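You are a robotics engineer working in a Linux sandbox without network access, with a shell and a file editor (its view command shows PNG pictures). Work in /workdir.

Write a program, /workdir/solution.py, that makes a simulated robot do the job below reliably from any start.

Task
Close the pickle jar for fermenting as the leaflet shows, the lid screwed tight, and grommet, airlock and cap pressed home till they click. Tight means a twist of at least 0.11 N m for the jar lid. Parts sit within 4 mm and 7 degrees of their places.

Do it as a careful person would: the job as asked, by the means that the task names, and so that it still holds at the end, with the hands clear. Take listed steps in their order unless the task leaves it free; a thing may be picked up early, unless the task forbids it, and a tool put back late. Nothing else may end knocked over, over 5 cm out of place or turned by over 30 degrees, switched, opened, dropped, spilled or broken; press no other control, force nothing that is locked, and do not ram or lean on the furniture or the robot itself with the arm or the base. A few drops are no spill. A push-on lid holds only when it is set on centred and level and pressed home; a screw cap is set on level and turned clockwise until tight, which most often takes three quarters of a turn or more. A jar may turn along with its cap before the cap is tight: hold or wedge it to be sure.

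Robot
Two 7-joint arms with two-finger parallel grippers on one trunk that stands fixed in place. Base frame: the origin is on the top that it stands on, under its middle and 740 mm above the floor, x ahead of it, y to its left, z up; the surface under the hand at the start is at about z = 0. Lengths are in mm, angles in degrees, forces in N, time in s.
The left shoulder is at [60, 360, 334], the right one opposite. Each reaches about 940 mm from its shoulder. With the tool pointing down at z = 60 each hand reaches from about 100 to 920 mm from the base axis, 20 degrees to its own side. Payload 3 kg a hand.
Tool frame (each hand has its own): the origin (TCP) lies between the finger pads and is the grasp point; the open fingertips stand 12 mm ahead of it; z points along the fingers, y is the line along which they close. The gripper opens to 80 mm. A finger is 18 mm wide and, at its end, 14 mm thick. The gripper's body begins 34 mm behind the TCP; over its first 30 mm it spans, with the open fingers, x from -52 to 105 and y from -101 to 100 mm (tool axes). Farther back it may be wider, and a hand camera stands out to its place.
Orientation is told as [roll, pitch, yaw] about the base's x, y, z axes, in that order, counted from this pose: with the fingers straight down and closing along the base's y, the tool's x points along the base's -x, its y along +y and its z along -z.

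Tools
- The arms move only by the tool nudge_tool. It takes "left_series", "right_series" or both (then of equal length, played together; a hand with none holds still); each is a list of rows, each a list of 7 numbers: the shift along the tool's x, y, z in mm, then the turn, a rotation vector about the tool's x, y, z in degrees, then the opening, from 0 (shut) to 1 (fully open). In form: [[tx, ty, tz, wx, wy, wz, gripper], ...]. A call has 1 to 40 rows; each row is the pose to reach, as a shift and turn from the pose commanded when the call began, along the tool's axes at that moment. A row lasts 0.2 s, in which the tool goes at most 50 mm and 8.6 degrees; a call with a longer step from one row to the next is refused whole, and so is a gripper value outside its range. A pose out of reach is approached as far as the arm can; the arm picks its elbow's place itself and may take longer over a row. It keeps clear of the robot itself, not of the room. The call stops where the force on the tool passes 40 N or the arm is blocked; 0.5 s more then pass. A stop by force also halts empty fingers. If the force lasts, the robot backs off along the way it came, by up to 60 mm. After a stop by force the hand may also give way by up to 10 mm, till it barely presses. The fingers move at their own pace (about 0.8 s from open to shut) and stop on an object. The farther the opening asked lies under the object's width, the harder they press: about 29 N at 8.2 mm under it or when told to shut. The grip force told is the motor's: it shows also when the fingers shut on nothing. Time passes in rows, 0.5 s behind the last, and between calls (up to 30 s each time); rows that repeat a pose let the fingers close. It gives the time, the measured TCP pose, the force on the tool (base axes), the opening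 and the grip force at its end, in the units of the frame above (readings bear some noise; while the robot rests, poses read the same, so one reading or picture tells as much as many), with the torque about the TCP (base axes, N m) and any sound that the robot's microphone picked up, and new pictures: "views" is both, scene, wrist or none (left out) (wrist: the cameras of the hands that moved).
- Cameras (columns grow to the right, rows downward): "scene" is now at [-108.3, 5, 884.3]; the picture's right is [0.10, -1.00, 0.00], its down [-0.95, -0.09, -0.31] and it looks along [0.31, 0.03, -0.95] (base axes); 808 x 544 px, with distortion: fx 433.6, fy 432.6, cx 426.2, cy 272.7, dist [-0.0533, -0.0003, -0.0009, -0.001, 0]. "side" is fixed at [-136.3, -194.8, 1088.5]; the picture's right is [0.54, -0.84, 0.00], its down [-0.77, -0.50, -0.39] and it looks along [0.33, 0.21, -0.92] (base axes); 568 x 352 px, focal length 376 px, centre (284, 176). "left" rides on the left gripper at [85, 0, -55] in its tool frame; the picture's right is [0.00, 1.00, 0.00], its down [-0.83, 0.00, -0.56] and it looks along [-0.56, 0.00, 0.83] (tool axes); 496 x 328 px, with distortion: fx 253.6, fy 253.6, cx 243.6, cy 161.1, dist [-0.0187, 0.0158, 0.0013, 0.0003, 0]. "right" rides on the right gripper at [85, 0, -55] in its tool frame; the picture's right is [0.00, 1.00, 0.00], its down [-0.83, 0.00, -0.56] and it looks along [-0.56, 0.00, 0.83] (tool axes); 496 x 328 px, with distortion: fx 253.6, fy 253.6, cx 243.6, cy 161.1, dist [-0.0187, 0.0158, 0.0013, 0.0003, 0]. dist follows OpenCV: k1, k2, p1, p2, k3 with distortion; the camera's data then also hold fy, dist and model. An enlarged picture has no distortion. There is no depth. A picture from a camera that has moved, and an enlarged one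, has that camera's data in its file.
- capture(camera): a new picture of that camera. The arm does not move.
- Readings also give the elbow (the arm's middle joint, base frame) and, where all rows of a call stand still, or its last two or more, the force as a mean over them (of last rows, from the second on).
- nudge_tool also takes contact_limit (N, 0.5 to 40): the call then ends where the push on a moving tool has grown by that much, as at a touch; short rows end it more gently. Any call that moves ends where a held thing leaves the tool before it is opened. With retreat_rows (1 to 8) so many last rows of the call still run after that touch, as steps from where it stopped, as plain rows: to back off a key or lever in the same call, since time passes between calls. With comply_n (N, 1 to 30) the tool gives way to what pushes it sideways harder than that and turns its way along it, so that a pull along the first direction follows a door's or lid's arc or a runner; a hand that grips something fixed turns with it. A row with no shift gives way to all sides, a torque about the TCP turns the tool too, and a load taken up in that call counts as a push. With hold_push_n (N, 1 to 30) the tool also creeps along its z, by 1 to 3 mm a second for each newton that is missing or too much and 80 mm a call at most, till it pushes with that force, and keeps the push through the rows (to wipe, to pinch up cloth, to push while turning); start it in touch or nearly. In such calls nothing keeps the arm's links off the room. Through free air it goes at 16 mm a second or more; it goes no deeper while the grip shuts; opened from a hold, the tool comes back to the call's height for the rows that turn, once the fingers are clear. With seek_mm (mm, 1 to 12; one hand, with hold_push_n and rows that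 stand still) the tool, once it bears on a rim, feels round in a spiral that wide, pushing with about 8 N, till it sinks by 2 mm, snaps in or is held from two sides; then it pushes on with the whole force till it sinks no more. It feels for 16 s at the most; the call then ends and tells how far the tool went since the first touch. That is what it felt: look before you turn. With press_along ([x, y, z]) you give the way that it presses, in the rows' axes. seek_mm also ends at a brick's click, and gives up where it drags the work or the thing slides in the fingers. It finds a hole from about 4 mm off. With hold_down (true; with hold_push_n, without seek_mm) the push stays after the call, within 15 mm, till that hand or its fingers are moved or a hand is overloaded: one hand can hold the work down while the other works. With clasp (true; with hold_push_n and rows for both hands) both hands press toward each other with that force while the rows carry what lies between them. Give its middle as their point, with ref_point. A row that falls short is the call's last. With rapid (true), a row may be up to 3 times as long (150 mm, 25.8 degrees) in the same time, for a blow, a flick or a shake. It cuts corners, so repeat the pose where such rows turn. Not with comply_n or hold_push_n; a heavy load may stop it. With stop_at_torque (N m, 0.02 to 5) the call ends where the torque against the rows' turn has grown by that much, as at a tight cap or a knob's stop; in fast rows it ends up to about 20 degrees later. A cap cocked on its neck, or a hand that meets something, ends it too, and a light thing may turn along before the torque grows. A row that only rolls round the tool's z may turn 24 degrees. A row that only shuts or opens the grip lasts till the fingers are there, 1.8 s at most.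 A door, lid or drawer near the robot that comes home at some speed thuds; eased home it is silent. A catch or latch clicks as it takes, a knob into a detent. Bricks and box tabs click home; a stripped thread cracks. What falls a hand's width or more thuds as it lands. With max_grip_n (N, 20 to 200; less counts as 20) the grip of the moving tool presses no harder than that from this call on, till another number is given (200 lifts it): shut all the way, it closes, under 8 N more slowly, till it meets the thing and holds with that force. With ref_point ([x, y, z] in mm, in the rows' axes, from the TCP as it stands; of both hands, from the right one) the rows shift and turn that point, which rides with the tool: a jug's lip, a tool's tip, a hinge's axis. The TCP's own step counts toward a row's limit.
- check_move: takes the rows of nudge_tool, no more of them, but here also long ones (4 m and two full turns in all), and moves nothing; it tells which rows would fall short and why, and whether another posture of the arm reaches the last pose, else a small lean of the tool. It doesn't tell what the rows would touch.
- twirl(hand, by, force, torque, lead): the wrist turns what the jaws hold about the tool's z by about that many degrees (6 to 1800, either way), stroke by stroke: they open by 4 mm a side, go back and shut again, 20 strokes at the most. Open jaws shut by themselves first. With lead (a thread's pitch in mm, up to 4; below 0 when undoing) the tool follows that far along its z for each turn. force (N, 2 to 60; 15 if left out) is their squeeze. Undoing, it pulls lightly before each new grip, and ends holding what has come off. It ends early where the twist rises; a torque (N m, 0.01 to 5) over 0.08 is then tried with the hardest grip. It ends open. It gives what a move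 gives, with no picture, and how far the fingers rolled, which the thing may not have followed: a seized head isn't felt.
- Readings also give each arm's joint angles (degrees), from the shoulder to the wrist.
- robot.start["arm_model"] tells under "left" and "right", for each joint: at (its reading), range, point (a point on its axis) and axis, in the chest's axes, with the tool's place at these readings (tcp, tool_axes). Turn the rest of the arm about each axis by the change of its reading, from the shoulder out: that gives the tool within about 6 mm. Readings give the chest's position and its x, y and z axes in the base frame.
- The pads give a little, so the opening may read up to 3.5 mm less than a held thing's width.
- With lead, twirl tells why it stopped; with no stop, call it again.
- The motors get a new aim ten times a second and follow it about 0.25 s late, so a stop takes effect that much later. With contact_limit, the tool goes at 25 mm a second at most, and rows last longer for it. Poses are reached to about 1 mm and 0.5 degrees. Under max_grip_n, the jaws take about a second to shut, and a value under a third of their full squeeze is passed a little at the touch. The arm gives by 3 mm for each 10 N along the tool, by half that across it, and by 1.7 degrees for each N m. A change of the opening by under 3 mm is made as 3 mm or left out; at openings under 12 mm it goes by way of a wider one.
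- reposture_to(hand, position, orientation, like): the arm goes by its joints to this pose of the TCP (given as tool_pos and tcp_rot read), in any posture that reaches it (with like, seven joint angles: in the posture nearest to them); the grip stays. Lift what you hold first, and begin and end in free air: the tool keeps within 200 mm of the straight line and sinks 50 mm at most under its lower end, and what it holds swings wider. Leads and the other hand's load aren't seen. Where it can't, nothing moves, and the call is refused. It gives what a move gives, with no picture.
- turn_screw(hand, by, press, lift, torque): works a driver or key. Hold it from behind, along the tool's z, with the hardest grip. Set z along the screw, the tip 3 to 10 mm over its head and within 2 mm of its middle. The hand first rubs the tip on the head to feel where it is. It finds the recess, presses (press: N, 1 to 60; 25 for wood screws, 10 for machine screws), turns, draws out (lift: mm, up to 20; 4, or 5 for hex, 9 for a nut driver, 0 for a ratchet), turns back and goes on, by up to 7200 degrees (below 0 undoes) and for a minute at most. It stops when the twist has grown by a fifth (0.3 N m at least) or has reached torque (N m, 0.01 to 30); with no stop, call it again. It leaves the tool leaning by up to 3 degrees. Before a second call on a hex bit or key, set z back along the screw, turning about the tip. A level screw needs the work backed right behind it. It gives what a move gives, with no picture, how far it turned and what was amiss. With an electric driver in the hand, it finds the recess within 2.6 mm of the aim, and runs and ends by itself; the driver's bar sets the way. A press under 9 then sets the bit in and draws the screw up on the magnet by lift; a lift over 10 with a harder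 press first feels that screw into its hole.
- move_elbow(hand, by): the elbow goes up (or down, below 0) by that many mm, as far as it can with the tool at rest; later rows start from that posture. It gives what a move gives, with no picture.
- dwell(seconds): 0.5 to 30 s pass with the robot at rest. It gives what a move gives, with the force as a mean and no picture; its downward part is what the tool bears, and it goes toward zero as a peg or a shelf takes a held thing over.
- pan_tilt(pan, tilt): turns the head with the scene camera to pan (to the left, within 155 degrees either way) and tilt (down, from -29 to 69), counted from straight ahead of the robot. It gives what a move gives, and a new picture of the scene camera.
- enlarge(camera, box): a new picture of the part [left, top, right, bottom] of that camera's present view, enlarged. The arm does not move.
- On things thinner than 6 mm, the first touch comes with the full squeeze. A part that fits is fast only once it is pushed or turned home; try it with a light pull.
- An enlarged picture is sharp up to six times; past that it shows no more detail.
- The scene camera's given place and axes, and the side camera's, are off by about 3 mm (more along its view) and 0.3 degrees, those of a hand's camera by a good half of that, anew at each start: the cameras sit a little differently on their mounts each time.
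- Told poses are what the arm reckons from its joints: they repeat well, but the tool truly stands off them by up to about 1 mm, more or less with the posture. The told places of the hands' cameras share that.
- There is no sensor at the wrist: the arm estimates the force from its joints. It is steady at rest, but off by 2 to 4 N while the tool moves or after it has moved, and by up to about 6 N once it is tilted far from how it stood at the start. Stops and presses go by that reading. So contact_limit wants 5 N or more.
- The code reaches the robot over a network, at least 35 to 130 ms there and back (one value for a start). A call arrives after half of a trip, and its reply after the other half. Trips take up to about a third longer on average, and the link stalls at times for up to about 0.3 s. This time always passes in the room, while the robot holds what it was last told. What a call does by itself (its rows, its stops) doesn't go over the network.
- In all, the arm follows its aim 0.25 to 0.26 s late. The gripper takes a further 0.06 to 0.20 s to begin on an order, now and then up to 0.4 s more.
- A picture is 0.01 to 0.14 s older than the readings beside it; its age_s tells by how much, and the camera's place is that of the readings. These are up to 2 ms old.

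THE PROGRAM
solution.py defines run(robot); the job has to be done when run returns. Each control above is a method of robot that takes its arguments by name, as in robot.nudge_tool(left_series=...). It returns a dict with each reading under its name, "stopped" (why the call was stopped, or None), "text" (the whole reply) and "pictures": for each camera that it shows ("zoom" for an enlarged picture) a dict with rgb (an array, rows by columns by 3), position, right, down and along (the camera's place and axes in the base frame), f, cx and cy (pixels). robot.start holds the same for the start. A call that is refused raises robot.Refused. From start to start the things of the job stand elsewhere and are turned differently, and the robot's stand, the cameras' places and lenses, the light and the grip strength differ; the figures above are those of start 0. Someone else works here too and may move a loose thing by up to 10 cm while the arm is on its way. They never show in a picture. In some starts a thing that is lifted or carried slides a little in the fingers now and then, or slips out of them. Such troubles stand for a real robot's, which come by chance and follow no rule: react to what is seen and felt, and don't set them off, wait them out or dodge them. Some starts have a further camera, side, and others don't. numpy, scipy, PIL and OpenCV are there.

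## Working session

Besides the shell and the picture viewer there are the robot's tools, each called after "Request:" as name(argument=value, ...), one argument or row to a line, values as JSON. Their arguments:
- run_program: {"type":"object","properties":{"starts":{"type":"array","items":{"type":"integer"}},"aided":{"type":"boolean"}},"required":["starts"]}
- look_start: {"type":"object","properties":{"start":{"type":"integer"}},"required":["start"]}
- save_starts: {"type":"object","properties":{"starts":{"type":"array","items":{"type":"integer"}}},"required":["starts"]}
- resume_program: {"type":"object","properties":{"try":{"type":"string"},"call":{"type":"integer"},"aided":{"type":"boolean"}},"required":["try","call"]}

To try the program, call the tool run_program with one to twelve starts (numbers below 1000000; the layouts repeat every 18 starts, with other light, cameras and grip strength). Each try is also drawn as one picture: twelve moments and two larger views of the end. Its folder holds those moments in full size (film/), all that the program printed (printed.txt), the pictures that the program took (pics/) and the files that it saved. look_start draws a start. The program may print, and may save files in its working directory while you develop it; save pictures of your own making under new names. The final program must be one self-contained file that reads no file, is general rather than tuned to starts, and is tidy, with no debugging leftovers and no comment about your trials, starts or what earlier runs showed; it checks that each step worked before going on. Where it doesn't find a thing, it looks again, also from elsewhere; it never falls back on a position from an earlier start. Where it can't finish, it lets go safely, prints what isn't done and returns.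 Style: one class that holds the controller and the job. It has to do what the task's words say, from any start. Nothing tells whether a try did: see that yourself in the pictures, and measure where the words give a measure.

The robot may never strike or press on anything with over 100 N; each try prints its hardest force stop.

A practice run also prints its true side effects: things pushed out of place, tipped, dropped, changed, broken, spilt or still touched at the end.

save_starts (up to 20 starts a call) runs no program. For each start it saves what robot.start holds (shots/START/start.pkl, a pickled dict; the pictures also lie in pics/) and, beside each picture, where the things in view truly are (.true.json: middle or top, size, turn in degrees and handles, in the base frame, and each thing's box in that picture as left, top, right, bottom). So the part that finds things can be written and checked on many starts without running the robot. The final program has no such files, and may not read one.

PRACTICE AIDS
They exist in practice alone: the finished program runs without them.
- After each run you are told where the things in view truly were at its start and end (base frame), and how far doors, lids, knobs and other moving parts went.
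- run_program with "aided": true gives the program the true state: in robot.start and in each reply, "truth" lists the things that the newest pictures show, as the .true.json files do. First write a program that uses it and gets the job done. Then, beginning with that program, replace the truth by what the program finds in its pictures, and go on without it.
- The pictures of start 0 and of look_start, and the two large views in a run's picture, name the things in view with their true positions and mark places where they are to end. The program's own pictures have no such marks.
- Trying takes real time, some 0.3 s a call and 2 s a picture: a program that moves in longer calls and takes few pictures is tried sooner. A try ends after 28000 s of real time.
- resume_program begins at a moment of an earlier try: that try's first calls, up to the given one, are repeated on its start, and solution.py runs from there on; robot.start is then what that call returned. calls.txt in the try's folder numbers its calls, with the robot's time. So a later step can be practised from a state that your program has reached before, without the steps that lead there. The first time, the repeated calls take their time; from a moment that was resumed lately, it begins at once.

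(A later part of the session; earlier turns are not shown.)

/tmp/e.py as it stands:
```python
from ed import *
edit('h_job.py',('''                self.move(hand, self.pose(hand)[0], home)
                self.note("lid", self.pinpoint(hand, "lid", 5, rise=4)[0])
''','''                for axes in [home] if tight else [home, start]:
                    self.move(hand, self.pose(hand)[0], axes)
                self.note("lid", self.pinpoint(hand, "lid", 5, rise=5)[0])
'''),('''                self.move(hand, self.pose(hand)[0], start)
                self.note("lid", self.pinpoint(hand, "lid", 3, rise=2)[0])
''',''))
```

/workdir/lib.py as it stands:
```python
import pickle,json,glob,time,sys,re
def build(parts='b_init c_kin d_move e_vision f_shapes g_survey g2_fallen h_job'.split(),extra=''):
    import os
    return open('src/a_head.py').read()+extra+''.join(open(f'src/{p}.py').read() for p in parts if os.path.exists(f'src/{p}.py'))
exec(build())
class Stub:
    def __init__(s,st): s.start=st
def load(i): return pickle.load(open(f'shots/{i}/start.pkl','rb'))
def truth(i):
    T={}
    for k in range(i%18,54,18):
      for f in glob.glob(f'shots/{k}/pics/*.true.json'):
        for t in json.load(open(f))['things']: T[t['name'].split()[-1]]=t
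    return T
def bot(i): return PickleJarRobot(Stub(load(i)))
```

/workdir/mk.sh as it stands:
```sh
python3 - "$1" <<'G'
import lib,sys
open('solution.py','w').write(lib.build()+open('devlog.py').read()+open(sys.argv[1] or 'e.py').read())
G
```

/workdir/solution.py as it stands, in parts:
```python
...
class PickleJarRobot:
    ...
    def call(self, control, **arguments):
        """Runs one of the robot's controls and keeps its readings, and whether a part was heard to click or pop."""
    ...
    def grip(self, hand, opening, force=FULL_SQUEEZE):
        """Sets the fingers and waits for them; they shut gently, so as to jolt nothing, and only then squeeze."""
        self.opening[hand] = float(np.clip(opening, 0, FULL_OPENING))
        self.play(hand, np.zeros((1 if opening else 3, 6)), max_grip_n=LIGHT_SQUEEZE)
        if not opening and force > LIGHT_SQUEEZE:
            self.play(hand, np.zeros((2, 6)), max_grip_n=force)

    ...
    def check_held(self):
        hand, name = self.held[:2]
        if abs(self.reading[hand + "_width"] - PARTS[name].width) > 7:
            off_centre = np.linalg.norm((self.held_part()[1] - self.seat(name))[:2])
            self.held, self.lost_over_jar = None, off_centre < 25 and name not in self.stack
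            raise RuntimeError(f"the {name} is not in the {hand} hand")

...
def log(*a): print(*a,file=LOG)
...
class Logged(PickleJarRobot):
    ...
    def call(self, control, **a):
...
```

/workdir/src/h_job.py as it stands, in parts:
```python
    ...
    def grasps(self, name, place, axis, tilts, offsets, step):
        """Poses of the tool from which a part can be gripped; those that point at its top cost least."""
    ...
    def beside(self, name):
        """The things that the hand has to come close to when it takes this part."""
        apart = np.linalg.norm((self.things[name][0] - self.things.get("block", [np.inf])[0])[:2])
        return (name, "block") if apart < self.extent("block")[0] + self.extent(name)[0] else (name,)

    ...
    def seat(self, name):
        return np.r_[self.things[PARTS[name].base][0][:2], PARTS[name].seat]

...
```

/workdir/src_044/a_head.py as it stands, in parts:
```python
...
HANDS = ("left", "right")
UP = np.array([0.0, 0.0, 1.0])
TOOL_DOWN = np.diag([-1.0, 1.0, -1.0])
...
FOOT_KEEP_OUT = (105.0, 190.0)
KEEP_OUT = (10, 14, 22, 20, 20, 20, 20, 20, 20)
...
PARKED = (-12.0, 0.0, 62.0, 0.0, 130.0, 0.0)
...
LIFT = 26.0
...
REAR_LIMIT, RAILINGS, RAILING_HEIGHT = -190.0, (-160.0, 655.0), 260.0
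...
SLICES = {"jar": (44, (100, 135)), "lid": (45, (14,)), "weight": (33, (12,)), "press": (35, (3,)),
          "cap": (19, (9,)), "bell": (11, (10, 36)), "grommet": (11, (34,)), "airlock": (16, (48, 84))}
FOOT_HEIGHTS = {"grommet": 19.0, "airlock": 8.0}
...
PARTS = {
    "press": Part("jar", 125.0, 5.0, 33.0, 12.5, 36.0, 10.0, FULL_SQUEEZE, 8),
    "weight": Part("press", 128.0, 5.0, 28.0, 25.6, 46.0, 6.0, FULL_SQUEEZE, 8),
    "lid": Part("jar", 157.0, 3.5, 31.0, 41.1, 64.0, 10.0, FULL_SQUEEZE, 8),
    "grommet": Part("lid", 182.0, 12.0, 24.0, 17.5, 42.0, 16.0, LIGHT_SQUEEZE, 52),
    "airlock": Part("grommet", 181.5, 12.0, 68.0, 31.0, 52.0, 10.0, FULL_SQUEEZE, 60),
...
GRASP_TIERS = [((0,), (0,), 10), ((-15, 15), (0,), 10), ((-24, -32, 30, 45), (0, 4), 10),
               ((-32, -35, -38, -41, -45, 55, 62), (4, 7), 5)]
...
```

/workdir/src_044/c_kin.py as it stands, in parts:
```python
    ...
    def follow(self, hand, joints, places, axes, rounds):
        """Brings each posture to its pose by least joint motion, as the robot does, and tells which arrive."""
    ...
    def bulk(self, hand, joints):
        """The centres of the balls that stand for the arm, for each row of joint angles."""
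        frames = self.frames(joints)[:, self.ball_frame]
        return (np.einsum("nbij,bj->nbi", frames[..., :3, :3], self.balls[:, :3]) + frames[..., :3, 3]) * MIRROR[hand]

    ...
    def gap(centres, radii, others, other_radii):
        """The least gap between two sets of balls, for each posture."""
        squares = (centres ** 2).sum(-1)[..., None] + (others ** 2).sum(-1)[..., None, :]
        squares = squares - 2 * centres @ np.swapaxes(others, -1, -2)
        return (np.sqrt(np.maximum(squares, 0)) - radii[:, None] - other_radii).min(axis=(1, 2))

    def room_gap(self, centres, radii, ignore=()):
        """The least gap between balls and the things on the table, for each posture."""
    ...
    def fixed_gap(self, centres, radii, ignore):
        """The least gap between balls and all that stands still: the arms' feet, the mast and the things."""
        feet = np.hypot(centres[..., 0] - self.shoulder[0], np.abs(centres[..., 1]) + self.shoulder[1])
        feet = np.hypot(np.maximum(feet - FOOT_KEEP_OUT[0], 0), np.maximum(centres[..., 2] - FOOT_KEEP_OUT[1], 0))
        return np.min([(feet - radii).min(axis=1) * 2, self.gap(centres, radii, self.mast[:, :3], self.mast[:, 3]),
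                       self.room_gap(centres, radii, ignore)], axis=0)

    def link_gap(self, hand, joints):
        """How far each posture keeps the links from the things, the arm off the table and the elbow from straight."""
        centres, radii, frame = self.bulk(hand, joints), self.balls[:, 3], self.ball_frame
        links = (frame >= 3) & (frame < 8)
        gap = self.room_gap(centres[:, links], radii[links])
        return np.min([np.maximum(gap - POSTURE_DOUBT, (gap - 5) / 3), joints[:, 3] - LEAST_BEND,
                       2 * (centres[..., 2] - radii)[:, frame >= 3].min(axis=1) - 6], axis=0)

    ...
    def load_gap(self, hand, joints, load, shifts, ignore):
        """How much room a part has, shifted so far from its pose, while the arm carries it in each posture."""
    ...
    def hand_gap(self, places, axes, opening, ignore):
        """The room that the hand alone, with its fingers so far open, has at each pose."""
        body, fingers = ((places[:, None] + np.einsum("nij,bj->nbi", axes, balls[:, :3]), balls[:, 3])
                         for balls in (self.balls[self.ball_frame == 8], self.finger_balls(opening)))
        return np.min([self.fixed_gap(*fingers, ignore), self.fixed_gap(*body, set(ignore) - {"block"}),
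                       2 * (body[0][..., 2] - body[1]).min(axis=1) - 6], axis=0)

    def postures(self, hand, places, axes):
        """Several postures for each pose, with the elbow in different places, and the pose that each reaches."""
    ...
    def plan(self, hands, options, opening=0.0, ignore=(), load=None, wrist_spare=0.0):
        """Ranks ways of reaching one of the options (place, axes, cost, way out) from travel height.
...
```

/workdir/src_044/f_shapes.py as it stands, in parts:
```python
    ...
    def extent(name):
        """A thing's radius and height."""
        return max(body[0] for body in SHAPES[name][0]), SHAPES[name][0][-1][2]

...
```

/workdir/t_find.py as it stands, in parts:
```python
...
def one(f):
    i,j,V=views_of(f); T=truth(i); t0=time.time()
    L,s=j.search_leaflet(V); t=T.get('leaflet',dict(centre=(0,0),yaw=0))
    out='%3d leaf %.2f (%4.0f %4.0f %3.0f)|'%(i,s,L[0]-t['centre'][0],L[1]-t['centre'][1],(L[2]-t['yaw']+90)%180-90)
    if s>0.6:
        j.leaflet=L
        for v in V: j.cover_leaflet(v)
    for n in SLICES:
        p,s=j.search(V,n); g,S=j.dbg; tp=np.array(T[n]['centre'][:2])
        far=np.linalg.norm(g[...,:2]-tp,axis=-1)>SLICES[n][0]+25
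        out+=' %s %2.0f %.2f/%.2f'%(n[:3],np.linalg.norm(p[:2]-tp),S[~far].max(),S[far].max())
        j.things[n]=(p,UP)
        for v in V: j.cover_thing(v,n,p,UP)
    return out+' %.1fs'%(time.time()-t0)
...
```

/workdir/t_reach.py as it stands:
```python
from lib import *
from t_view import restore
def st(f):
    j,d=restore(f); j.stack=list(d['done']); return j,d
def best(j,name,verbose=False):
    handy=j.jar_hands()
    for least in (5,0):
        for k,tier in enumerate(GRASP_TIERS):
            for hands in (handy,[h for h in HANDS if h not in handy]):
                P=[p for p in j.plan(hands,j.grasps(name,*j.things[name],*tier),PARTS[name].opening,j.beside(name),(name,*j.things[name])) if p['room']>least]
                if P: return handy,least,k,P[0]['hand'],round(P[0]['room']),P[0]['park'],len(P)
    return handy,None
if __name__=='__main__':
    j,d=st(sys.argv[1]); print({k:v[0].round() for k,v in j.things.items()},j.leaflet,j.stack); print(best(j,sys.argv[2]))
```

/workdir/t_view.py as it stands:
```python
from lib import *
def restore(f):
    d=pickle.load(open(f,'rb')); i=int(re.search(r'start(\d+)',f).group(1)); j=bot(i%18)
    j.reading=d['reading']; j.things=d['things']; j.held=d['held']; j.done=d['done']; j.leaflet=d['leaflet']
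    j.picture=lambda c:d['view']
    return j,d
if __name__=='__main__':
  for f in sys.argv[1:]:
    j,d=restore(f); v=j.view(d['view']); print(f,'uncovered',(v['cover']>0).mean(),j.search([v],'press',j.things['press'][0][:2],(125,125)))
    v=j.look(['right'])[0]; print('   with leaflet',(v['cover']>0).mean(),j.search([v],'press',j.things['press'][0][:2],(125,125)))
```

```bash
cd /workdir && cat > t_terms.py <<'E'
from t_reach import *
def terms(self,hand,joints,other_joints,ignore=()):
        centres, radii, frame = self.bulk(hand, joints), self.balls[:, 3], self.ball_frame
        other = self.bulk(self.other(hand), other_joints)[0]
        moving, far, near = frame >= 3, frame >= 6, frame <= 2
        padded = radii + np.take(KEEP_OUT, frame)
        between = np.minimum(centres[..., 0] - RAILINGS[0], RAILINGS[1] - centres[..., 0])
        margin = np.minimum(joints - self.joint_range[:, 0], self.joint_range[:, 1] - joints).min(axis=1)
        c,r=centres[:,moving],radii[moving]
        feet = np.hypot(c[..., 0] - self.shoulder[0], np.abs(c[..., 1]) + self.shoulder[1])
        feet = np.hypot(np.maximum(feet - FOOT_KEEP_OUT[0], 0), np.maximum(c[..., 2] - FOOT_KEEP_OUT[1], 0))
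        return dict(joint=4*margin-8,other=self.gap(c,r,other,padded),own=self.gap(centres[:, far], radii[far], centres[:, near], padded[near]),
          wrist=self.gap(centres[:, frame == 8], radii[frame == 8], centres[:, frame == 5], radii[frame == 5]) + 15,feet=(feet-r).min(axis=1)*2,mast=self.gap(c,r,self.mast[:,:3],self.mast[:,3]),room=self.room_gap(c,r,ignore),link=self.link_gap(hand,joints),
          rear=(c[...,0]-r).min(axis=1)-REAR_LIMIT+20,rail=(np.maximum(between, centres[..., 2] - RAILING_HEIGHT) - radii)[:, moving].min(axis=1))
if __name__=='__main__':
  j,d=st('runs/042_start77/view013.pkl'); name='press'
  j.things['press']=(np.array([-7.,-108,0]),UP)
  for k,tier in enumerate(GRASP_TIERS):
    opts=j.grasps(name,*j.things[name],*tier)
    places,axes=np.array([o[0] for o in opts]),np.array([o[1] for o in opts])
    sp=j.hand_gap(places,axes,36,j.beside(name)); ok=np.flatnonzero(sp>0)
    for h in HANDS:
        q,ix=j.postures(h,places[ok],axes[ok])
        if not len(q): print(k,h,'no postures'); continue
        T=terms(j,h,q,np.array([-110,*PARKED]),j.beside(name)); m=np.min(list(T.values()),axis=0)
        for b in np.argsort(-m)[:2]:
            print(k,h,len(q),q[b].round(),Rotation.from_matrix(axes[ok][ix[b]]@TOOL_DOWN).as_euler('xyz',degrees=True).round(),{n:round(v[b]) for n,v in T.items() if v[b]<15})
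E
python3 t_terms.py
```

```text
0 left 21 [  47.   36.   43.  136.  -57.   28. -122.] [  0.   0. 100.] {'mast': -38, 'room': 1}
0 left 21 [  47.   36.   43.  136.  -57.   28. -112.] [  0.   0. 110.] {'mast': -38, 'room': 14}
0 right 6 [ 74.  13.  11. 167. -84.   2.  58.] [  0.   0. 110.] {'room': 14, 'link': 8}
0 right 6 [ 74.  13.  11. 167. -84.   2.  48.] [  0.   0. 120.] {'room': 8, 'link': 8}
1 left 57 [  57.   31.   30.  137.  -90.   12. -100.] [ 0. 15. 90.] {'mast': -17, 'room': 6}
1 left 57 [  87.   27.   -0.  138.  -78.   -1. -105.] [ 0. 15. 90.] {'mast': -17, 'room': 6}
1 right 29 [  42.   15.   51.  167. -105.   24.  -25.] [   0.   15. -140.] {'mast': 3, 'room': 4}
1 right 29 [  42.   15.   51.  167. -105.   24. -205.] [ -0. -15.  40.] {'joint': 8, 'mast': 3, 'room': 4}
2 left 134 [ 64.  53.  45. 105. -47.  90.   6.] [   0.   45. -130.] {'mast': 3, 'room': 11, 'rail': -6}
2 left 134 [  55.   49.   50.  115.  -51.   76. -173.] [ -0. -32.  50.] {'mast': -9, 'room': 6}
2 right 81 [ -24.  -13.  132.  166. -105.   13. -187.] [ -0. -24.  40.] {'mast': 11, 'room': 15}
2 right 81 [  47.   14.   55.  168. -105.   33. -196.] [ -0. -24.  40.] {'mast': 11, 'room': 15}
3 left 484 [  63.   52.   45.  106.  -44.   86. -172.] [  0. -41.  55.] {'mast': 7, 'room': 7, 'link': 10, 'rail': 8}
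3 left 484 [  62.   52.   45.  107.  -44.   85. -172.] [  0. -41.  55.] {'mast': 6, 'room': 5, 'link': 10, 'rail': 10}
3 right 425 [ -20.  -12.  134.  167. -107.   22. -183.] [  0. -32.  45.] {'room': 14, 'rail': 11}
3 right 425 [ 114.    8.   -2.  168. -107.   30. -187.] [  0. -32.  45.] {'room': 14, 'rail': 11}
```

```bash
cd /workdir && cat > t_terms2.py <<'E'
from t_terms import *
j,d=st('runs/042_start77/view013.pkl'); name='press'
j.things['press']=(np.array([-7.,-108,0]),UP)
for k,tier in enumerate(GRASP_TIERS):
    opts=j.grasps(name,*j.things[name],*tier)
    places,axes=np.array([o[0] for o in opts]),np.array([o[1] for o in opts])
    sp=j.hand_gap(places,axes,36,j.beside(name)); ok=np.flatnonzero(sp>0)
    for h in HANDS:
        q,ix=j.postures(h,places[ok],axes[ok])
        T=terms(j,h,q,np.array([-110,*PARKED]),j.beside(name)); m=np.min(list(T.values()),axis=0)
        for b in np.argsort(-m)[:1]:
            if m[b]<0: continue
            P,A=places[ok][ix[b]],axes[ok][ix[b]]
            for sl in ([0,0,0],[110,0,0],[0,110,0],[0,-110,0],[-80,0,0]):
                hov=P+35*(UP-A[:,2]); top=hov+sl; top[2]=400; qq=q[b][None]; out=[]
                for s in np.r_[np.linspace(P+LIFT*UP,hov,3),np.linspace(hov,top,9)[1:]]:
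                    qq,re_=j.follow(h,qq,s[None],A[None],3); t=terms(j,h,qq,np.array([-110,*PARKED]),j.beside(name))
                    t['load']=j.load_gap(h,qq,(name,*j.things[name]),(s-P)[None],j.beside(name))
                    w=min(t,key=lambda n:t[n][0])
                    if t[w][0]<1: out.append('z%d %s %d'%(s[2],w,t[w][0]))
                print(k,h,sl,out[:1],out[-1:],len(out))
E
python3 t_terms2.py
```

```text
0 right [0, 0, 0] ['z59 joint -19'] ['z251 joint -6'] 7
0 right [110, 0, 0] ['z59 joint -19'] ['z251 joint -12'] 7
0 right [0, 110, 0] ['z59 joint -19'] ['z400 mast -27'] 11
0 right [0, -110, 0] ['z59 joint -19'] ['z325 joint -1'] 9
0 right [-80, 0, 0] ['z59 joint -19'] ['z214 joint -13'] 6
1 right [0, 0, 0] ['z82 joint -22'] ['z288 joint -5'] 7
1 right [110, 0, 0] ['z82 joint -22'] ['z325 joint 0'] 8
1 right [0, 110, 0] ['z82 joint -22'] ['z400 mast -24'] 10
1 right [0, -110, 0] ['z82 joint -22'] ['z325 joint -10'] 8
1 right [-80, 0, 0] ['z82 joint -22'] ['z251 joint -9'] 6
2 right [0, 0, 0] ['z82 joint -17'] ['z400 joint -178'] 10
2 right [110, 0, 0] ['z82 joint -17'] ['z400 joint -254'] 10
2 right [0, 110, 0] ['z82 joint -17'] ['z400 joint -201'] 10
2 right [0, -110, 0] ['z82 joint -17'] ['z400 joint -141'] 10
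2 right [-80, 0, 0] ['z82 joint -17'] ['z400 joint -138'] 10
3 left [0, 0, 0] ['z79 rail -1'] ['z400 mast -12'] 8
3 left [110, 0, 0] ['z79 rail -1'] ['z400 other -26'] 9
3 left [0, 110, 0] ['z79 rail -1'] ['z400 rear -17'] 10
3 left [0, -110, 0] ['z79 rail -1'] ['z400 other -48'] 9
3 left [-80, 0, 0] ['z79 rail -1'] ['z400 rear -45'] 10
3 right [0, 0, 0] ['z81 joint -11'] ['z400 joint -181'] 10
3 right [110, 0, 0] ['z81 joint -11'] ['z400 joint -263'] 10
3 right [0, 110, 0] ['z81 joint -11'] ['z400 joint -201'] 10
3 right [0, -110, 0] ['z81 joint -11'] ['z400 joint -140'] 10
3 right [-80, 0, 0] ['z81 joint -11'] ['z400 joint -140'] 10
```

```bash
cd /workdir && cat t_mover.py; nproc; cat lib.py | head -40
```

```text
import pickle,glob,sys,re,numpy as np,collections
C=collections.Counter()
for r in sorted(sum((glob.glob('runs/'+a) for a in sys.argv[1:]),[])):
    F=sorted(glob.glob(f'{r}/fit*.pkl')+glob.glob(f'{r}/view*.pkl'),key=lambda f:int(re.findall(r'(\d+)[_.]',f.split('/')[-1])[0]))
    first={}; done=set()
    for f in F:
        T=pickle.load(open(f,'rb'))['truth']
        for n,t in T.items():
            c=np.array(t['centre']); first.setdefault(n,c)
            if n not in done and abs(c[2]-first[n][2])>3: done.add(n)
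            if n not in done and np.linalg.norm(c-first[n])>12:
                done.add(n); C[n]+=1
                if n not in('press','weight','lid','bell','cap'): print(r[5:],n,f.split('/')[-1],first[n],c,'press',T['press']['centre'])
print(C)
2
import pickle,json,glob,time,sys,re
def build(parts='b_init c_kin d_move e_vision f_shapes g_survey g2_fallen h_job'.split(),extra=''):
    import os
    return open('src/a_head.py').read()+extra+''.join(open(f'src/{p}.py').read() for p in parts if os.path.exists(f'src/{p}.py'))
exec(build())
class Stub:
    def __init__(s,st): s.start=st
def load(i): return pickle.load(open(f'shots/{i}/start.pkl','rb'))
def truth(i):
    T={}
    for k in range(i%18,54,18):
      for f in glob.glob(f'shots/{k}/pics/*.true.json'):
        for t in json.load(open(f))['things']: T[t['name'].split()[-1]]=t
    return T
def bot(i): return PickleJarRobot(Stub(load(i)))
```

```bash
cd /workdir && cat > t_mc.py <<'E'
"""Share of mover destinations from which a part cannot be taken. t_mc.py LAYOUTS N"""
from lib import *
import sys,pickle
def scene(i):
    j=bot(i); T=truth(i)
    for n in list(SLICES)+['block']:
        t=T[n]; j.things[n]=(np.r_[t['centre'][:2],FOOT_HEIGHTS.get(n,0)],UP)
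    l=T['leaflet']; j.leaflet=(l['centre'][0],l['centre'][1],l['yaw'])
    return j
def staged(i,name):
    j=scene(i)
    for n in list(PARTS)[:list(PARTS).index(name)]:
        j.things[n]=(j.seat(n),UP); j.stack.append(n)
    return j
def best(j,name):
    out=None
    for k,tier in enumerate(GRASP_TIERS):
        P=j.plan(HANDS,j.grasps(name,*j.things[name],*tier),PARTS[name].opening,j.beside(name),(name,*j.things[name]))
        if P: return k,round(max(p['room'] for p in P))
def cases(i,N):
    rng=np.random.default_rng(i)
    for name in ('press','weight','lid','bell','cap'):
        for k in range(N):
            j=staged(i,name); was=j.things[name][0]
            for _ in range(50):
                a=rng.uniform(0,6.283); p=was+rng.uniform(58,82)*np.array([np.cos(a),np.sin(a),0])
                c=(p+10*UP)[None,None]; r=np.array([j.extent(name)[0]])
                if j.fixed_gap(c,r,(name,))[0]>15: break
            j.things[name]=(p,UP); yield name,j
if __name__=='__main__':
    bad=[]; n=0
    for i in eval(sys.argv[1]):
        for name,j in cases(i,int(sys.argv[2])):
            b=best(j,name); n+=1
            if not b: bad.append((i,name,j.things[name][0])); print(i,name,j.things[name][0].round(),'jar',j.things['jar'][0].round(),flush=True)
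    print(len(bad),'of',n); pickle.dump(bad,open('mc_%d.pkl'%eval(sys.argv[1])[0],'wb'))
E
export OMP_NUM_THREADS=1 OPENBLAS_NUM_THREADS=1; (timeout 570 python3 t_mc.py "range(0,18,2)" 4 > /tmp/a.txt 2>&1 &  timeout 570 python3 t_mc.py "range(1,18,2)" 4 > /tmp/b.txt 2>&1; wait); cat /tmp/a.txt /tmp/b.txt
```

```text
Traceback (most recent call last):
  File "/workdir/t_mc.py", line 33, in <module>
    for name,j in cases(i,int(sys.argv[2])):
                  ~~~~~^^^^^^^^^^^^^^^^^^^^
  File "/workdir/t_mc.py", line 24, in cases
    j=staged(i,name); was=j.things[name][0]
  File "/workdir/t_mc.py", line 11, in staged
    j=scene(i)
  File "/workdir/t_mc.py", line 7, in scene
    t=T[n]; j.things[n]=(np.r_[t['centre'][:2],FOOT_HEIGHTS.get(n,0)],UP)
      ~^^^
KeyError: 'block'
Traceback (most recent call last):
  File "/workdir/t_mc.py", line 33, in <module>
    for name,j in cases(i,int(sys.argv[2])):
                  ~~~~~^^^^^^^^^^^^^^^^^^^^
  File "/workdir/t_mc.py", line 24, in cases
    j=staged(i,name); was=j.things[name][0]
  File "/workdir/t_mc.py", line 11, in staged
    j=scene(i)
  File "/workdir/t_mc.py", line 7, in scene
    t=T[n]; j.things[n]=(np.r_[t['centre'][:2],FOOT_HEIGHTS.get(n,0)],UP)
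      ~^^^
KeyError: 'block'
```

```bash
cd /workdir && python3 - <<'E'
import lib
for i in range(18):
    T=lib.truth(i); print(i,[n for n in list(lib.SLICES)+['block','leaflet'] if n not in T],end='; ')
E
ls runs | sed 's/_start.*//' | uniq -c | tr '\n' ' '
```

```text
0 []; 1 []; 2 ['block']; 3 []; 4 []; 5 ['block', 'leaflet']; 6 []; 7 []; 8 []; 9 []; 10 []; 11 []; 12 []; 13 []; 14 ['block']; 15 ['block']; 16 []; 17 [];       1 002       1 004       1 005       1 006       1 007       1 008       1 009       1 010       2 011       2 012       2 013      12 016       3 017      12 018      12 019      12 020      12 021      12 022       4 023       1 024       1 025       1 026       1 027       1 028       1 029       1 030       1 031       1 032       1 033      12 034       1 035       1 036       1 037       1 038       1 039       1 040       1 041      12 042       1 043       1 044       1 045 
```

```bash
cd /workdir && python3 - <<'E'
s=open('t_mc.py').read()
s=s.replace("for n in list(SLICES)+['block']:","for n in SLICES:").replace("    l=T['leaflet'];","    j.things['block']=((j.things['grommet'][0]+j.things['airlock'][0])/2*[1,1,0],UP)\n    l=T.get('leaflet',dict(centre=(478,-294),yaw=92));")
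open('t_mc.py','w').write(s)
E
export OMP_NUM_THREADS=1 OPENBLAS_NUM_THREADS=1; (timeout 570 python3 t_mc.py "range(0,18,2)" 4 > /tmp/a.txt 2>&1 &  timeout 570 python3 t_mc.py "range(1,18,2)" 4 > /tmp/b.txt 2>&1; wait); cat /tmp/a.txt /tmp/b.txt
```

```text
0 of 180
7 cap [ -68. -276.    0.] jar [229.  28.   0.]
1 of 180
```

```bash
cd /workdir && cat e3.py; cat t_press3.py
```

```text
_pick=Logged.pick_up; DROPPED=[]
def pick_and_drop(j,name):
    _pick(j,name)
    if name not in TUMBLERS or name in DROPPED: return
    DROPPED.append(name); rng=np.random.default_rng([int(abs(x)*7) for x in j.things['jar'][0]]+[len(DROPPED)]); hand=j.held[0]; w=j.reading[hand+'_width']
    if name in FOOT_HEIGHTS and rng.random()<.6:
        j.move(hand,*j.way_back[hand][1]); j.way_back[hand]=j.way_back[hand][:1]
        row=j.row(hand,*j.way_back[hand][0]); row=row/np.linalg.norm(row[:3])*38
        j.call('nudge_tool',**{hand+'_series':[[*map(float,row*k),(w+(10 if name=='grommet' else 4))/80] for k in (.5,1.5,2.5,3.5)]})
    else:
        spots=j.free_spots(name)
        for lean,h in ([(150,190),(130,150)] if name!='airlock' and rng.random()<.7 else [])+[(85,70),(55,45),(0,100)]:
            if any(j.carry_to(s+h*UP,20,lean=lean) for s in spots[:3]): break
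        j.grip(hand,w+12)
    j.opening[hand]=w+12; j.call('dwell',seconds=3); j.grip(hand,79); log('   DROPPED',name); j.check_held()
Logged.pick_up=pick_and_drop
def run(robot):
    j=Logged(robot); t0=time.time()
    try: j.run()
    except Exception: log(traceback.format_exc()); print(traceback.format_exc()[-300:])
    print('real',round(time.time()-t0),'attempts',j.tries,[h[:7] for h in j.heard])
import pickle,glob,sys,re,numpy as np
for r in sorted(sum((glob.glob('runs/'+a) for a in sys.argv[1:]),[])):
    last=None; out=[]; seen=[]
    F=sorted(glob.glob(f'{r}/fit*.pkl'),key=lambda f:int(re.findall(r'(\d+)[_.]',f.split('/')[-1])[0]))
    for f in F:
        T=pickle.load(open(f,'rb'))['truth']
        if 'press' in T and 130<T['press']['centre'][2]<150:
            v=np.subtract(T['press']['centre'][:2],T['jar']['centre'][:2])
            if last is not None and np.linalg.norm(v-last)>1.9: out.append('%s %s->%s'%(f.split('/')[-1][3:-4],last.astype(int),v.astype(int)))
            last=v
    print(r[5:],F[-1].split('/')[-1][7:-4] if F else '',last,*out)
```

```bash
cd /workdir && cat > e4.py <<'E'
DROP=0.3
class Ex(Logged):
    on=False; last=None; out=[]; dropped=[]; seen=[]; inserting=False
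    def see(s,tag,h):
        T={t['name'].split()[-1]:t for t in s.robot.capture(camera=h).get('truth',[])}
        now='%d,%d'%tuple(np.subtract(T['press']['centre'],T['jar']['centre'])[:2]) if 'press' in T and 'jar' in T else '?'
        log('   SEE',tag,*[(k,T[k]['centre'],T[k]['yaw']) for k in('jar','press','lid') if k in T])
        s.out.append(tag+('' if now==s.last else '['+now+']')); s.last=now
    def play(s,hand,rows,**o):
        r=Logged.play(s,hand,rows,**o)
        tag=('T!' if r else 'T') if 'hold_push_n' in o else ('o' if s.opening[hand] else 's' if o['max_grip_n']==20 else 'q') if 'max_grip_n' in o else None
        if tag and s.on: s.see(tag,hand)
        return r
    def screw_lid(s,h):
        s.on=True; s.see('',h)
        try: return Logged.screw_lid(s,h)
        finally: s.on=False
    def insert(s,name):
        s.inserting=True
        try: return Logged.insert(s,name)
        finally: s.inserting=False
    def lower(s,*a,**k):
        hand,name=s.held[:2]
        if s.inserting and name not in s.seen:
            s.seen.append(name)
            if np.random.default_rng([int(abs(x)*70) for x in s.things['jar'][0]]+[len(s.seen)]).random()<DROP:
                s.dropped.append(name); log('   DROPPED',name)
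                s.grip(hand,s.reading[hand+'_width']+(10 if name=='grommet' else 4)); s.call('dwell',seconds=1); s.grip(hand,79); s.check_held()
        return Logged.lower(s,*a,**k)
def run(robot):
    j=Ex(robot); t0=time.time()
    try: j.run()
    except Exception: log(traceback.format_exc()); print(traceback.format_exc()[-300:])
    print('real',round(time.time()-t0),'dropped',j.dropped,'attempts',j.tries,[h[:4] for h in j.heard],''.join(j.out))
E
sh mk.sh e4.py && python3 -c "import ast;ast.parse(open('solution.py').read())"
```

```text
(no output)
```

Request:
run_program(
  starts=[79,80,81,82,83,84,85,86,87,88,89,90],
  aided=true,
)

```text
start 79: the program ran to its end; ended at 1139 s after 634 calls; force stops 0; side effects: none; picture: runs/046_start79/film.png
truly, at the start (base frame, mm): pickle jar middle [229.0, 28.0, 85.0], turned -102.0 degrees; pickle press middle [224.0, 167.0, 20.0], turned -89.0 degrees; stoneware weight middle [145.0, -97.0, 15.0], turned -79.0 degrees; airlock bell middle [138.0, 247.0, 22.0], turned -92.0 degrees; jar lid middle [53.0, 183.0, 17.0], turned -107.0 degrees; rubber grommet middle [282.0, -114.0, 29.0], turned -106.0 degrees; airlock middle [265.0, -174.0, 49.0], turned -106.0 degrees; dust cap middle [-10.0, -231.0, 7.0], turned -59.0 degrees; leaflet middle [422.0, 408.0, 133.0], turned -96.0 degrees
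truly, at the end (base frame, mm): pickle jar middle [229.0, 30.0, 85.0], turned -98.0 degrees; pickle press middle [229.0, 29.0, 145.0], turned -31.0 degrees; stoneware weight middle [229.0, 28.0, 142.0], turned -89.0 degrees; airlock bell middle [229.0, 29.0, 239.0], turned -137.0 degrees; jar lid middle [229.0, 30.0, 174.0], turned 107.0 degrees; rubber grommet middle [229.0, 30.0, 192.0], turned -106.0 degrees; airlock middle [229.0, 30.0, 222.0], turned -97.0 degrees; dust cap middle [229.0, 30.0, 260.0], turned -39.0 degrees; parts block middle [273.0, -145.0, 14.0], turned -106.0 degrees
The jar is closed: press, weight, lid, grommet, airlock, bell, cap are in their places.
real 3513 dropped ['weight', 'lid', 'airlock', 'bell'] attempts ['weight', 'lid', 'airlock', 'bell'] ['snap', 'snap', 'snap', 'pop', 'snap'] [0,-1]sqTTosqTT![1,-1]T![0,-1]o

start 80: the program ran to its end; ended at 835 s after 554 calls; force stops 0; side effects: none; picture: runs/046_start80/film.png
truly, at the start (base frame, mm): pickle jar middle [404.0, 225.0, 85.0], turned 100.0 degrees; pickle press middle [382.0, 39.0, 20.0], turned 88.0 degrees; stoneware weight middle [401.0, 432.0, 15.0], turned 60.0 degrees; airlock bell middle [452.0, -109.0, 22.0], turned 61.0 degrees; jar lid middle [515.0, 97.0, 17.0], turned 85.0 degrees; rubber grommet middle [264.0, 328.0, 29.0], turned 111.0 degrees; airlock middle [242.0, 386.0, 49.0], turned 111.0 degrees; dust cap middle [342.0, 568.0, 7.0], turned 58.0 degrees; parts block middle [252.0, 358.0, 14.0], turned 111.0 degrees
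truly, at the end (base frame, mm): pickle jar middle [403.0, 225.0, 85.0], turned 101.0 degrees; pickle press middle [404.0, 225.0, 145.0], turned 65.0 degrees; stoneware weight middle [403.0, 225.0, 142.0], turned 28.0 degrees; airlock bell middle [402.0, 226.0, 239.0], turned 90.0 degrees; jar lid middle [403.0, 225.0, 174.0], turned -134.0 degrees; rubber grommet middle [403.0, 225.0, 192.0], turned 41.0 degrees; airlock middle [403.0, 225.0, 222.0], turned 75.0 degrees; dust cap middle [403.0, 225.0, 260.0], turned 9.0 degrees; parts block middle [252.0, 358.0, 14.0], turned 111.0 degrees
truly, parts that move: white pizza box inner wall turns from 90 (shut) to 0 (open) degrees: 0 at the start, 0 to 0 on the way, 0 at the end; white pizza box right front ear turns from 90 (shut) to 0 (open) degrees: -0 at the start, -0 to -0 on the way, -0 at the end; white pizza box wall top turns from 90 (shut) to 0 (open) degrees: -0 at the start, -0 to -0 on the way, -0 at the end; white pizza box front wall turns from 90 (shut) to 0 (open) degrees: -0 at the start, -0 to -0 on the way, -0 at the end
The jar is closed: press, weight, lid, grommet, airlock, bell, cap are in their places.
real 2919 dropped ['airlock'] attempts ['airlock'] ['snap', 'snap', 'snap', 'snap'] [0,0]T!TTosqTTosqT![1,0]T!o

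start 81: the program ran to its end; ended at 1307 s after 725 calls; force stops 0; side effects: none; picture: runs/046_start81/film.png
truly, at the start (base frame, mm): pickle jar middle [195.0, 5.0, 85.0], turned -62.0 degrees; pickle press middle [190.0, 131.0, 20.0], turned -73.0 degrees; stoneware weight middle [53.0, -207.0, 15.0], turned -92.0 degrees; airlock bell middle [197.0, 256.0, 22.0], turned -99.0 degrees; jar lid middle [65.0, 193.0, 17.0], turned -108.0 degrees; rubber grommet middle [320.0, -77.0, 29.0], turned -64.0 degrees; airlock middle [347.0, -133.0, 49.0], turned -64.0 degrees; dust cap middle [182.0, -356.0, 7.0], turned -115.0 degrees; leaflet middle [458.0, 284.0, 133.0], turned -76.0 degrees; parts block middle [334.0, -106.0, 14.0], turned -64.0 degrees
truly, at the end (base frame, mm): pickle jar middle [194.0, 4.0, 85.0], turned -61.0 degrees; pickle press middle [194.0, 5.0, 145.0], turned 80.0 degrees; stoneware weight middle [194.0, 5.0, 142.0], turned -38.0 degrees; jar lid middle [194.0, 4.0, 174.0], turned 37.0 degrees; rubber grommet middle [194.0, 4.0, 192.0], turned -88.0 degrees; airlock middle [194.0, 4.0, 222.0], turned -25.0 degrees; dust cap middle [194.0, 4.0, 260.0], turned -75.0 degrees; parts block middle [334.0, -106.0, 14.0], turned -64.0 degrees
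The jar is closed: press, weight, lid, grommet, airlock, bell, cap are in their places.
real 4343 dropped ['airlock', 'cap'] attempts ['press', 'weight', 'weight', 'weight', 'lid', 'airlock', 'cap'] ['snap', 'snap', 'snap'] [0,1]Tos[-1,3]qT[0,3]T[-1,3]o[0,3]s[-1,3]qT[0,2]T![-1,3]T![0,2]o

start 82: the program ran to its end; ended at 816 s after 473 calls; force stops 0; side effects: none; picture: runs/046_start82/film.png
truly, at the start (base frame, mm): pickle jar middle [148.0, -9.0, 85.0], turned -89.0 degrees; pickle press middle [227.0, 234.0, 20.0], turned -82.0 degrees; stoneware weight middle [86.0, -175.0, 15.0], turned -125.0 degrees; airlock bell middle [213.0, 316.0, 22.0], turned -130.0 degrees; jar lid middle [57.0, 216.0, 17.0], turned -89.0 degrees; rubber grommet middle [339.0, -97.0, 29.0], turned -102.0 degrees; airlock middle [326.0, -158.0, 49.0], turned -102.0 degrees; dust cap middle [223.0, -166.0, 7.0], turned -90.0 degrees; leaflet middle [468.0, 224.0, 133.0], turned -105.0 degrees
truly, at the end (base frame, mm): pickle jar middle [148.0, -11.0, 85.0], turned -89.0 degrees; pickle press middle [149.0, -10.0, 145.0], turned -94.0 degrees; stoneware weight middle [148.0, -10.0, 142.0], turned -126.0 degrees; airlock bell middle [148.0, -10.0, 239.0], turned -63.0 degrees; jar lid middle [148.0, -11.0, 174.0], turned -133.0 degrees; rubber grommet middle [148.0, -11.0, 192.0], turned -24.0 degrees; airlock middle [148.0, -11.0, 222.0], turned -111.0 degrees; dust cap middle [148.0, -11.0, 260.0], turned -89.0 degrees; parts block middle [333.0, -129.0, 14.0], turned -102.0 degrees
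The jar is closed: press, weight, lid, grommet, airlock, bell, cap are in their places.
real 2949 dropped [] attempts [] ['snap', 'snap', 'snap', 'snap'] [0,0]T[0,1]osqTTosqT![0,0]T![0,1]o

start 83: the program ran to its end; ended at 688 s after 442 calls; force stops 0; side effects: none; picture: runs/046_start83/film.png
truly, at the start (base frame, mm): pickle jar middle [139.0, 13.0, 85.0], turned -110.0 degrees; pickle press middle [262.0, 139.0, 20.0], turned -118.0 degrees; stoneware weight middle [192.0, -204.0, 15.0], turned -88.0 degrees; airlock bell middle [286.0, 302.0, 22.0], turned -109.0 degrees; jar lid middle [98.0, 205.0, 17.0], turned -85.0 degrees; rubber grommet middle [331.0, -78.0, 29.0], turned -77.0 degrees; airlock middle [345.0, -139.0, 49.0], turned -77.0 degrees; dust cap middle [115.0, -172.0, 7.0], turned -106.0 degrees; leaflet middle [521.0, 240.0, 133.0], turned -92.0 degrees; parts block middle [338.0, -110.0, 14.0], turned -77.0 degrees
truly, at the end (base frame, mm): pickle jar middle [138.0, 12.0, 85.0], turned -107.0 degrees; pickle press middle [139.0, 12.0, 145.0], turned -75.0 degrees; stoneware weight middle [139.0, 12.0, 142.0], turned -84.0 degrees; airlock bell middle [139.0, 11.0, 239.0], turned -128.0 degrees; jar lid middle [138.0, 12.0, 174.0], turned 88.0 degrees; rubber grommet middle [139.0, 12.0, 192.0], turned -95.0 degrees; airlock middle [139.0, 12.0, 222.0], turned -37.0 degrees; dust cap middle [139.0, 12.0, 260.0], turned -56.0 degrees
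The jar is closed: press, weight, lid, grommet, airlock, bell, cap are in their places.
real 2462 dropped ['bell'] attempts ['bell', 'cap'] ['snap', 'snap', 'thud', 'snap'] [0,1]Tos[1,1]qTTos[0,1]qT![1,1]T![1,0]o

start 84: the program ran to its end; ended at 920 s after 542 calls; force stops 0; side effects: none; picture: runs/046_start84/film.png
truly, at the start (base frame, mm): pickle jar middle [178.0, 8.0, 85.0], turned -101.0 degrees; pickle press middle [217.0, 175.0, 20.0], turned -65.0 degrees; stoneware weight middle [39.0, -119.0, 15.0], turned -76.0 degrees; airlock bell middle [182.0, 270.0, 22.0], turned -71.0 degrees; jar lid middle [74.0, 191.0, 17.0], turned -86.0 degrees; rubber grommet middle [314.0, -41.0, 29.0], turned -106.0 degrees; airlock middle [298.0, -101.0, 49.0], turned -106.0 degrees; dust cap middle [148.0, -215.0, 7.0], turned -109.0 degrees; leaflet middle [445.0, 269.0, 133.0], turned -100.0 degrees
truly, at the end (base frame, mm): pickle jar middle [178.0, 9.0, 85.0], turned -99.0 degrees; pickle press middle [178.0, 9.0, 145.0], turned -54.0 degrees; stoneware weight middle [178.0, 10.0, 142.0], turned 47.0 degrees; airlock bell middle [178.0, 9.0, 239.0], turned 9.0 degrees; jar lid middle [178.0, 9.0, 174.0], turned 115.0 degrees; rubber grommet middle [178.0, 9.0, 192.0], turned -96.0 degrees; airlock middle [178.0, 9.0, 222.0], turned -75.0 degrees; dust cap middle [178.0, 9.0, 260.0], turned -99.0 degrees; parts block middle [306.0, -72.0, 14.0], turned -106.0 degrees
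The jar is closed: press, weight, lid, grommet, airlock, bell, cap are in their places.
real 3181 dropped ['press', 'lid'] attempts ['press', 'lid'] ['snap', 'snap', 'snap', 'snap'] [-1,0]s[0,0]qTTosqTT![0,1]T![0,0]o

start 85: the program ran to its end; ended at 779 s after 503 calls; force stops 0; side effects: none; picture: runs/046_start85/film.png
truly, at the start (base frame, mm): pickle jar middle [193.0, 16.0, 85.0], turned -104.0 degrees; pickle press middle [282.0, 162.0, 20.0], turned -89.0 degrees; stoneware weight middle [129.0, -160.0, 15.0], turned -74.0 degrees; airlock bell middle [254.0, 242.0, 22.0], turned -85.0 degrees; jar lid middle [77.0, 210.0, 17.0], turned -124.0 degrees; rubber grommet middle [275.0, -169.0, 29.0], turned -121.0 degrees; airlock middle [243.0, -223.0, 49.0], turned -121.0 degrees; dust cap middle [230.0, -331.0, 7.0], turned -94.0 degrees; leaflet middle [487.0, 284.0, 133.0], turned -89.0 degrees
truly, at the end (base frame, mm): pickle jar middle [193.0, 14.0, 85.0], turned -99.0 degrees; pickle press middle [192.0, 12.0, 145.0], turned -45.0 degrees; stoneware weight middle [191.0, 13.0, 142.0], turned -105.0 degrees; airlock bell middle [191.0, 12.0, 239.0], turned -83.0 degrees; jar lid middle [193.0, 14.0, 174.0], turned 76.0 degrees; rubber grommet middle [193.0, 14.0, 192.0], turned 95.0 degrees; airlock middle [193.0, 14.0, 222.0], turned -109.0 degrees; dust cap middle [193.0, 14.0, 260.0], turned -64.0 degrees; parts block middle [258.0, -197.0, 14.0], turned -121.0 degrees
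The jar is closed: press, weight, lid, grommet, airlock, bell, cap are in their places.
real 2821 dropped ['press', 'bell'] attempts ['press', 'bell'] ['snap', 'snap', 'snap', 'snap'] [0,-2]Tos[-2,-1]qT[-1,-1]T[-2,-1]osqT![-1,-2]T![-1,-1]o

start 86: the program ran to its end; ended at 862 s after 491 calls; force stops 0; side effects: none; picture: runs/046_start86/film.png
truly, at the start (base frame, mm): pickle jar middle [162.0, 33.0, 85.0], turned -85.0 degrees; pickle press middle [163.0, 199.0, 20.0], turned -97.0 degrees; stoneware weight middle [42.0, -109.0, 15.0], turned -121.0 degrees; airlock bell middle [237.0, 248.0, 22.0], turned -126.0 degrees; jar lid middle [12.0, 223.0, 17.0], turned -87.0 degrees; rubber grommet middle [204.0, -136.0, 29.0], turned -81.0 degrees; airlock middle [214.0, -198.0, 49.0], turned -81.0 degrees; dust cap middle [95.0, -209.0, 7.0], turned -107.0 degrees; leaflet middle [399.0, 167.0, 133.0], turned -97.0 degrees
truly, at the end (base frame, mm): pickle jar middle [162.0, 34.0, 85.0], turned -84.0 degrees; pickle press middle [163.0, 34.0, 145.0], turned -103.0 degrees; stoneware weight middle [163.0, 34.0, 142.0], turned -135.0 degrees; airlock bell middle [163.0, 33.0, 239.0], turned -26.0 degrees; jar lid middle [162.0, 34.0, 174.0], turned -17.0 degrees; rubber grommet middle [162.0, 34.0, 192.0], turned 24.0 degrees; airlock middle [162.0, 34.0, 222.0], turned -80.0 degrees; dust cap middle [162.0, 34.0, 260.0], turned -132.0 degrees; leaflet middle [399.0, 167.0, 133.0], turned -97.0 degrees; parts block middle [209.0, -168.0, 14.0], turned -81.0 degrees
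The jar is closed: press, weight, lid, grommet, airlock, bell, cap are in their places.
real 3110 dropped [] attempts [] ['snap', 'snap', 'snap', 'snap'] [0,0]TosqTTosqT![1,0]T![0,0]o[1,0]

start 87: the program ran to its end; ended at 1073 s after 576 calls; force stops 0; side effects: none; picture: runs/046_start87/film.png
truly, at the start (base frame, mm): pickle jar middle [150.0, -20.0, 85.0], turned -83.0 degrees; pickle press middle [189.0, 96.0, 20.0], turned -95.0 degrees; stoneware weight middle [146.0, -186.0, 15.0], turned -116.0 degrees; airlock bell middle [186.0, 188.0, 22.0], turned -64.0 degrees; jar lid middle [67.0, 167.0, 17.0], turned -101.0 degrees; rubber grommet middle [268.0, -69.0, 29.0], turned -97.0 degrees; airlock middle [260.0, -130.0, 49.0], turned -97.0 degrees; dust cap middle [33.0, -178.0, 7.0], turned -97.0 degrees; leaflet middle [421.0, 373.0, 133.0], turned -103.0 degrees
truly, at the end (base frame, mm): pickle jar middle [150.0, -21.0, 85.0], turned -80.0 degrees; pickle press middle [151.0, -22.0, 145.0], turned -82.0 degrees; stoneware weight middle [150.0, -21.0, 142.0], turned -112.0 degrees; airlock bell middle [186.0, 188.0, 22.0], turned -64.0 degrees; jar lid middle [150.0, -21.0, 174.0], turned 83.0 degrees; rubber grommet middle [150.0, -21.0, 192.0], turned -96.0 degrees; airlock middle [149.0, -21.0, 224.0], turned -128.0 degrees; dust cap middle [33.0, -178.0, 7.0], turned -97.0 degrees
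Stopped, because the airlock was not found again. Not done: airlock, bell, cap
real 3210 dropped ['weight', 'airlock'] attempts ['weight', 'airlock', 'airlock', 'airlock', 'airlock', 'airlock'] ['snap'] [0,-1]Tos[1,-1]qTTosqT!T!o

start 88: the program ran to its end; ended at 635 s after 392 calls; force stops 0; side effects: none; picture: runs/046_start88/film.png
truly, at the start (base frame, mm): pickle jar middle [157.0, 11.0, 85.0], turned -79.0 degrees; pickle press middle [193.0, 223.0, 20.0], turned -92.0 degrees; stoneware weight middle [84.0, -154.0, 15.0], turned -75.0 degrees; airlock bell middle [250.0, 321.0, 22.0], turned -67.0 degrees; jar lid middle [44.0, 195.0, 17.0], turned -97.0 degrees; rubber grommet middle [189.0, -163.0, 29.0], turned -96.0 degrees; airlock middle [182.0, -224.0, 49.0], turned -96.0 degrees; dust cap middle [201.0, -308.0, 7.0], turned -52.0 degrees; leaflet middle [402.0, 399.0, 133.0], turned -83.0 degrees
truly, at the end (base frame, mm): pickle jar middle [156.0, 10.0, 85.0], turned -79.0 degrees; pickle press middle [155.0, 11.0, 145.0], turned -93.0 degrees; jar lid middle [156.0, 10.0, 174.0], turned 93.0 degrees; rubber grommet middle [156.0, 10.0, 192.0], turned 24.0 degrees; airlock middle [156.0, 10.0, 222.0], turned -97.0 degrees; dust cap middle [156.0, 10.0, 260.0], turned -56.0 degrees; parts block middle [186.0, -195.0, 14.0], turned -96.0 degrees
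The jar is closed: press, weight, lid, grommet, airlock, bell, cap are in their places.
real 2404 dropped ['cap'] attempts ['cap'] ['snap', 'snap', 'snap'] [0,1]TosqTTos[-2,1]qT!T![-1,1]o

start 89: the program ran to its end; ended at 744 s after 437 calls; force stops 0; side effects: none; picture: runs/046_start89/film.png
truly, at the start (base frame, mm): pickle jar middle [178.0, 1.0, 85.0], turned -100.0 degrees; pickle press middle [310.0, 201.0, 20.0], turned -56.0 degrees; stoneware weight middle [105.0, -114.0, 15.0], turned -80.0 degrees; airlock bell middle [259.0, 284.0, 22.0], turned -96.0 degrees; jar lid middle [109.0, 137.0, 17.0], turned -70.0 degrees; rubber grommet middle [343.0, -121.0, 29.0], turned -96.0 degrees; airlock middle [336.0, -183.0, 49.0], turned -96.0 degrees; dust cap middle [114.0, -189.0, 7.0], turned -88.0 degrees; leaflet middle [504.0, 241.0, 133.0], turned -96.0 degrees; parts block middle [339.0, -153.0, 14.0], turned -96.0 degrees
truly, at the end (base frame, mm): pickle jar middle [177.0, 0.0, 85.0], turned -103.0 degrees; pickle press middle [178.0, 1.0, 145.0], turned -60.0 degrees; stoneware weight middle [178.0, 1.0, 142.0], turned -167.0 degrees; airlock bell middle [177.0, 1.0, 239.0], turned -96.0 degrees; jar lid middle [177.0, 0.0, 174.0], turned 141.0 degrees; rubber grommet middle [177.0, 1.0, 192.0], turned -95.0 degrees; airlock middle [177.0, 1.0, 222.0], turned -105.0 degrees; dust cap middle [177.0, 1.0, 260.0], turned -98.0 degrees; parts block middle [339.0, -153.0, 14.0], turned -96.0 degrees
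The jar is closed: press, weight, lid, grommet, airlock, bell, cap are in their places.
real 2673 dropped [] attempts ['weight'] ['snap', 'snap', 'snap'] [0,1]TosqTTosqT![1,0]T![1,1]o

start 90: the program ran to its end; ended at 672 s after 405 calls; force stops 0; side effects: none; picture: runs/046_start90/film.png
truly, at the start (base frame, mm): pickle jar middle [163.0, -6.0, 85.0], turned -72.0 degrees; pickle press middle [198.0, 158.0, 20.0], turned -67.0 degrees; stoneware weight middle [103.0, -148.0, 15.0], turned -62.0 degrees; airlock bell middle [226.0, 256.0, 22.0], turned -84.0 degrees; jar lid middle [82.0, 215.0, 17.0], turned -102.0 degrees; rubber grommet middle [239.0, -144.0, 29.0], turned -74.0 degrees; airlock middle [256.0, -204.0, 49.0], turned -74.0 degrees; dust cap middle [-1.0, -196.0, 7.0], turned -63.0 degrees; leaflet middle [443.0, 295.0, 133.0], turned -97.0 degrees
truly, at the end (base frame, mm): pickle jar middle [163.0, -6.0, 85.0], turned -70.0 degrees; pickle press middle [163.0, -6.0, 145.0], turned -55.0 degrees; stoneware weight middle [163.0, -6.0, 142.0], turned -39.0 degrees; airlock bell middle [164.0, -6.0, 239.0], turned -83.0 degrees; jar lid middle [163.0, -6.0, 174.0], turned 98.0 degrees; rubber grommet middle [163.0, -6.0, 192.0], turned -83.0 degrees; airlock middle [163.0, -6.0, 222.0], turned -65.0 degrees; dust cap middle [163.0, -6.0, 260.0], turned -63.0 degrees; parts block middle [248.0, -175.0, 14.0], turned -74.0 degrees
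The jar is closed: press, weight, lid, grommet, airlock, bell, cap are in their places.
real 2622 dropped [] attempts [] ['snap', 'snap', 'snap'] [1,1]TosqTTosqT![0,0]T![0,1]o[0,0]
```

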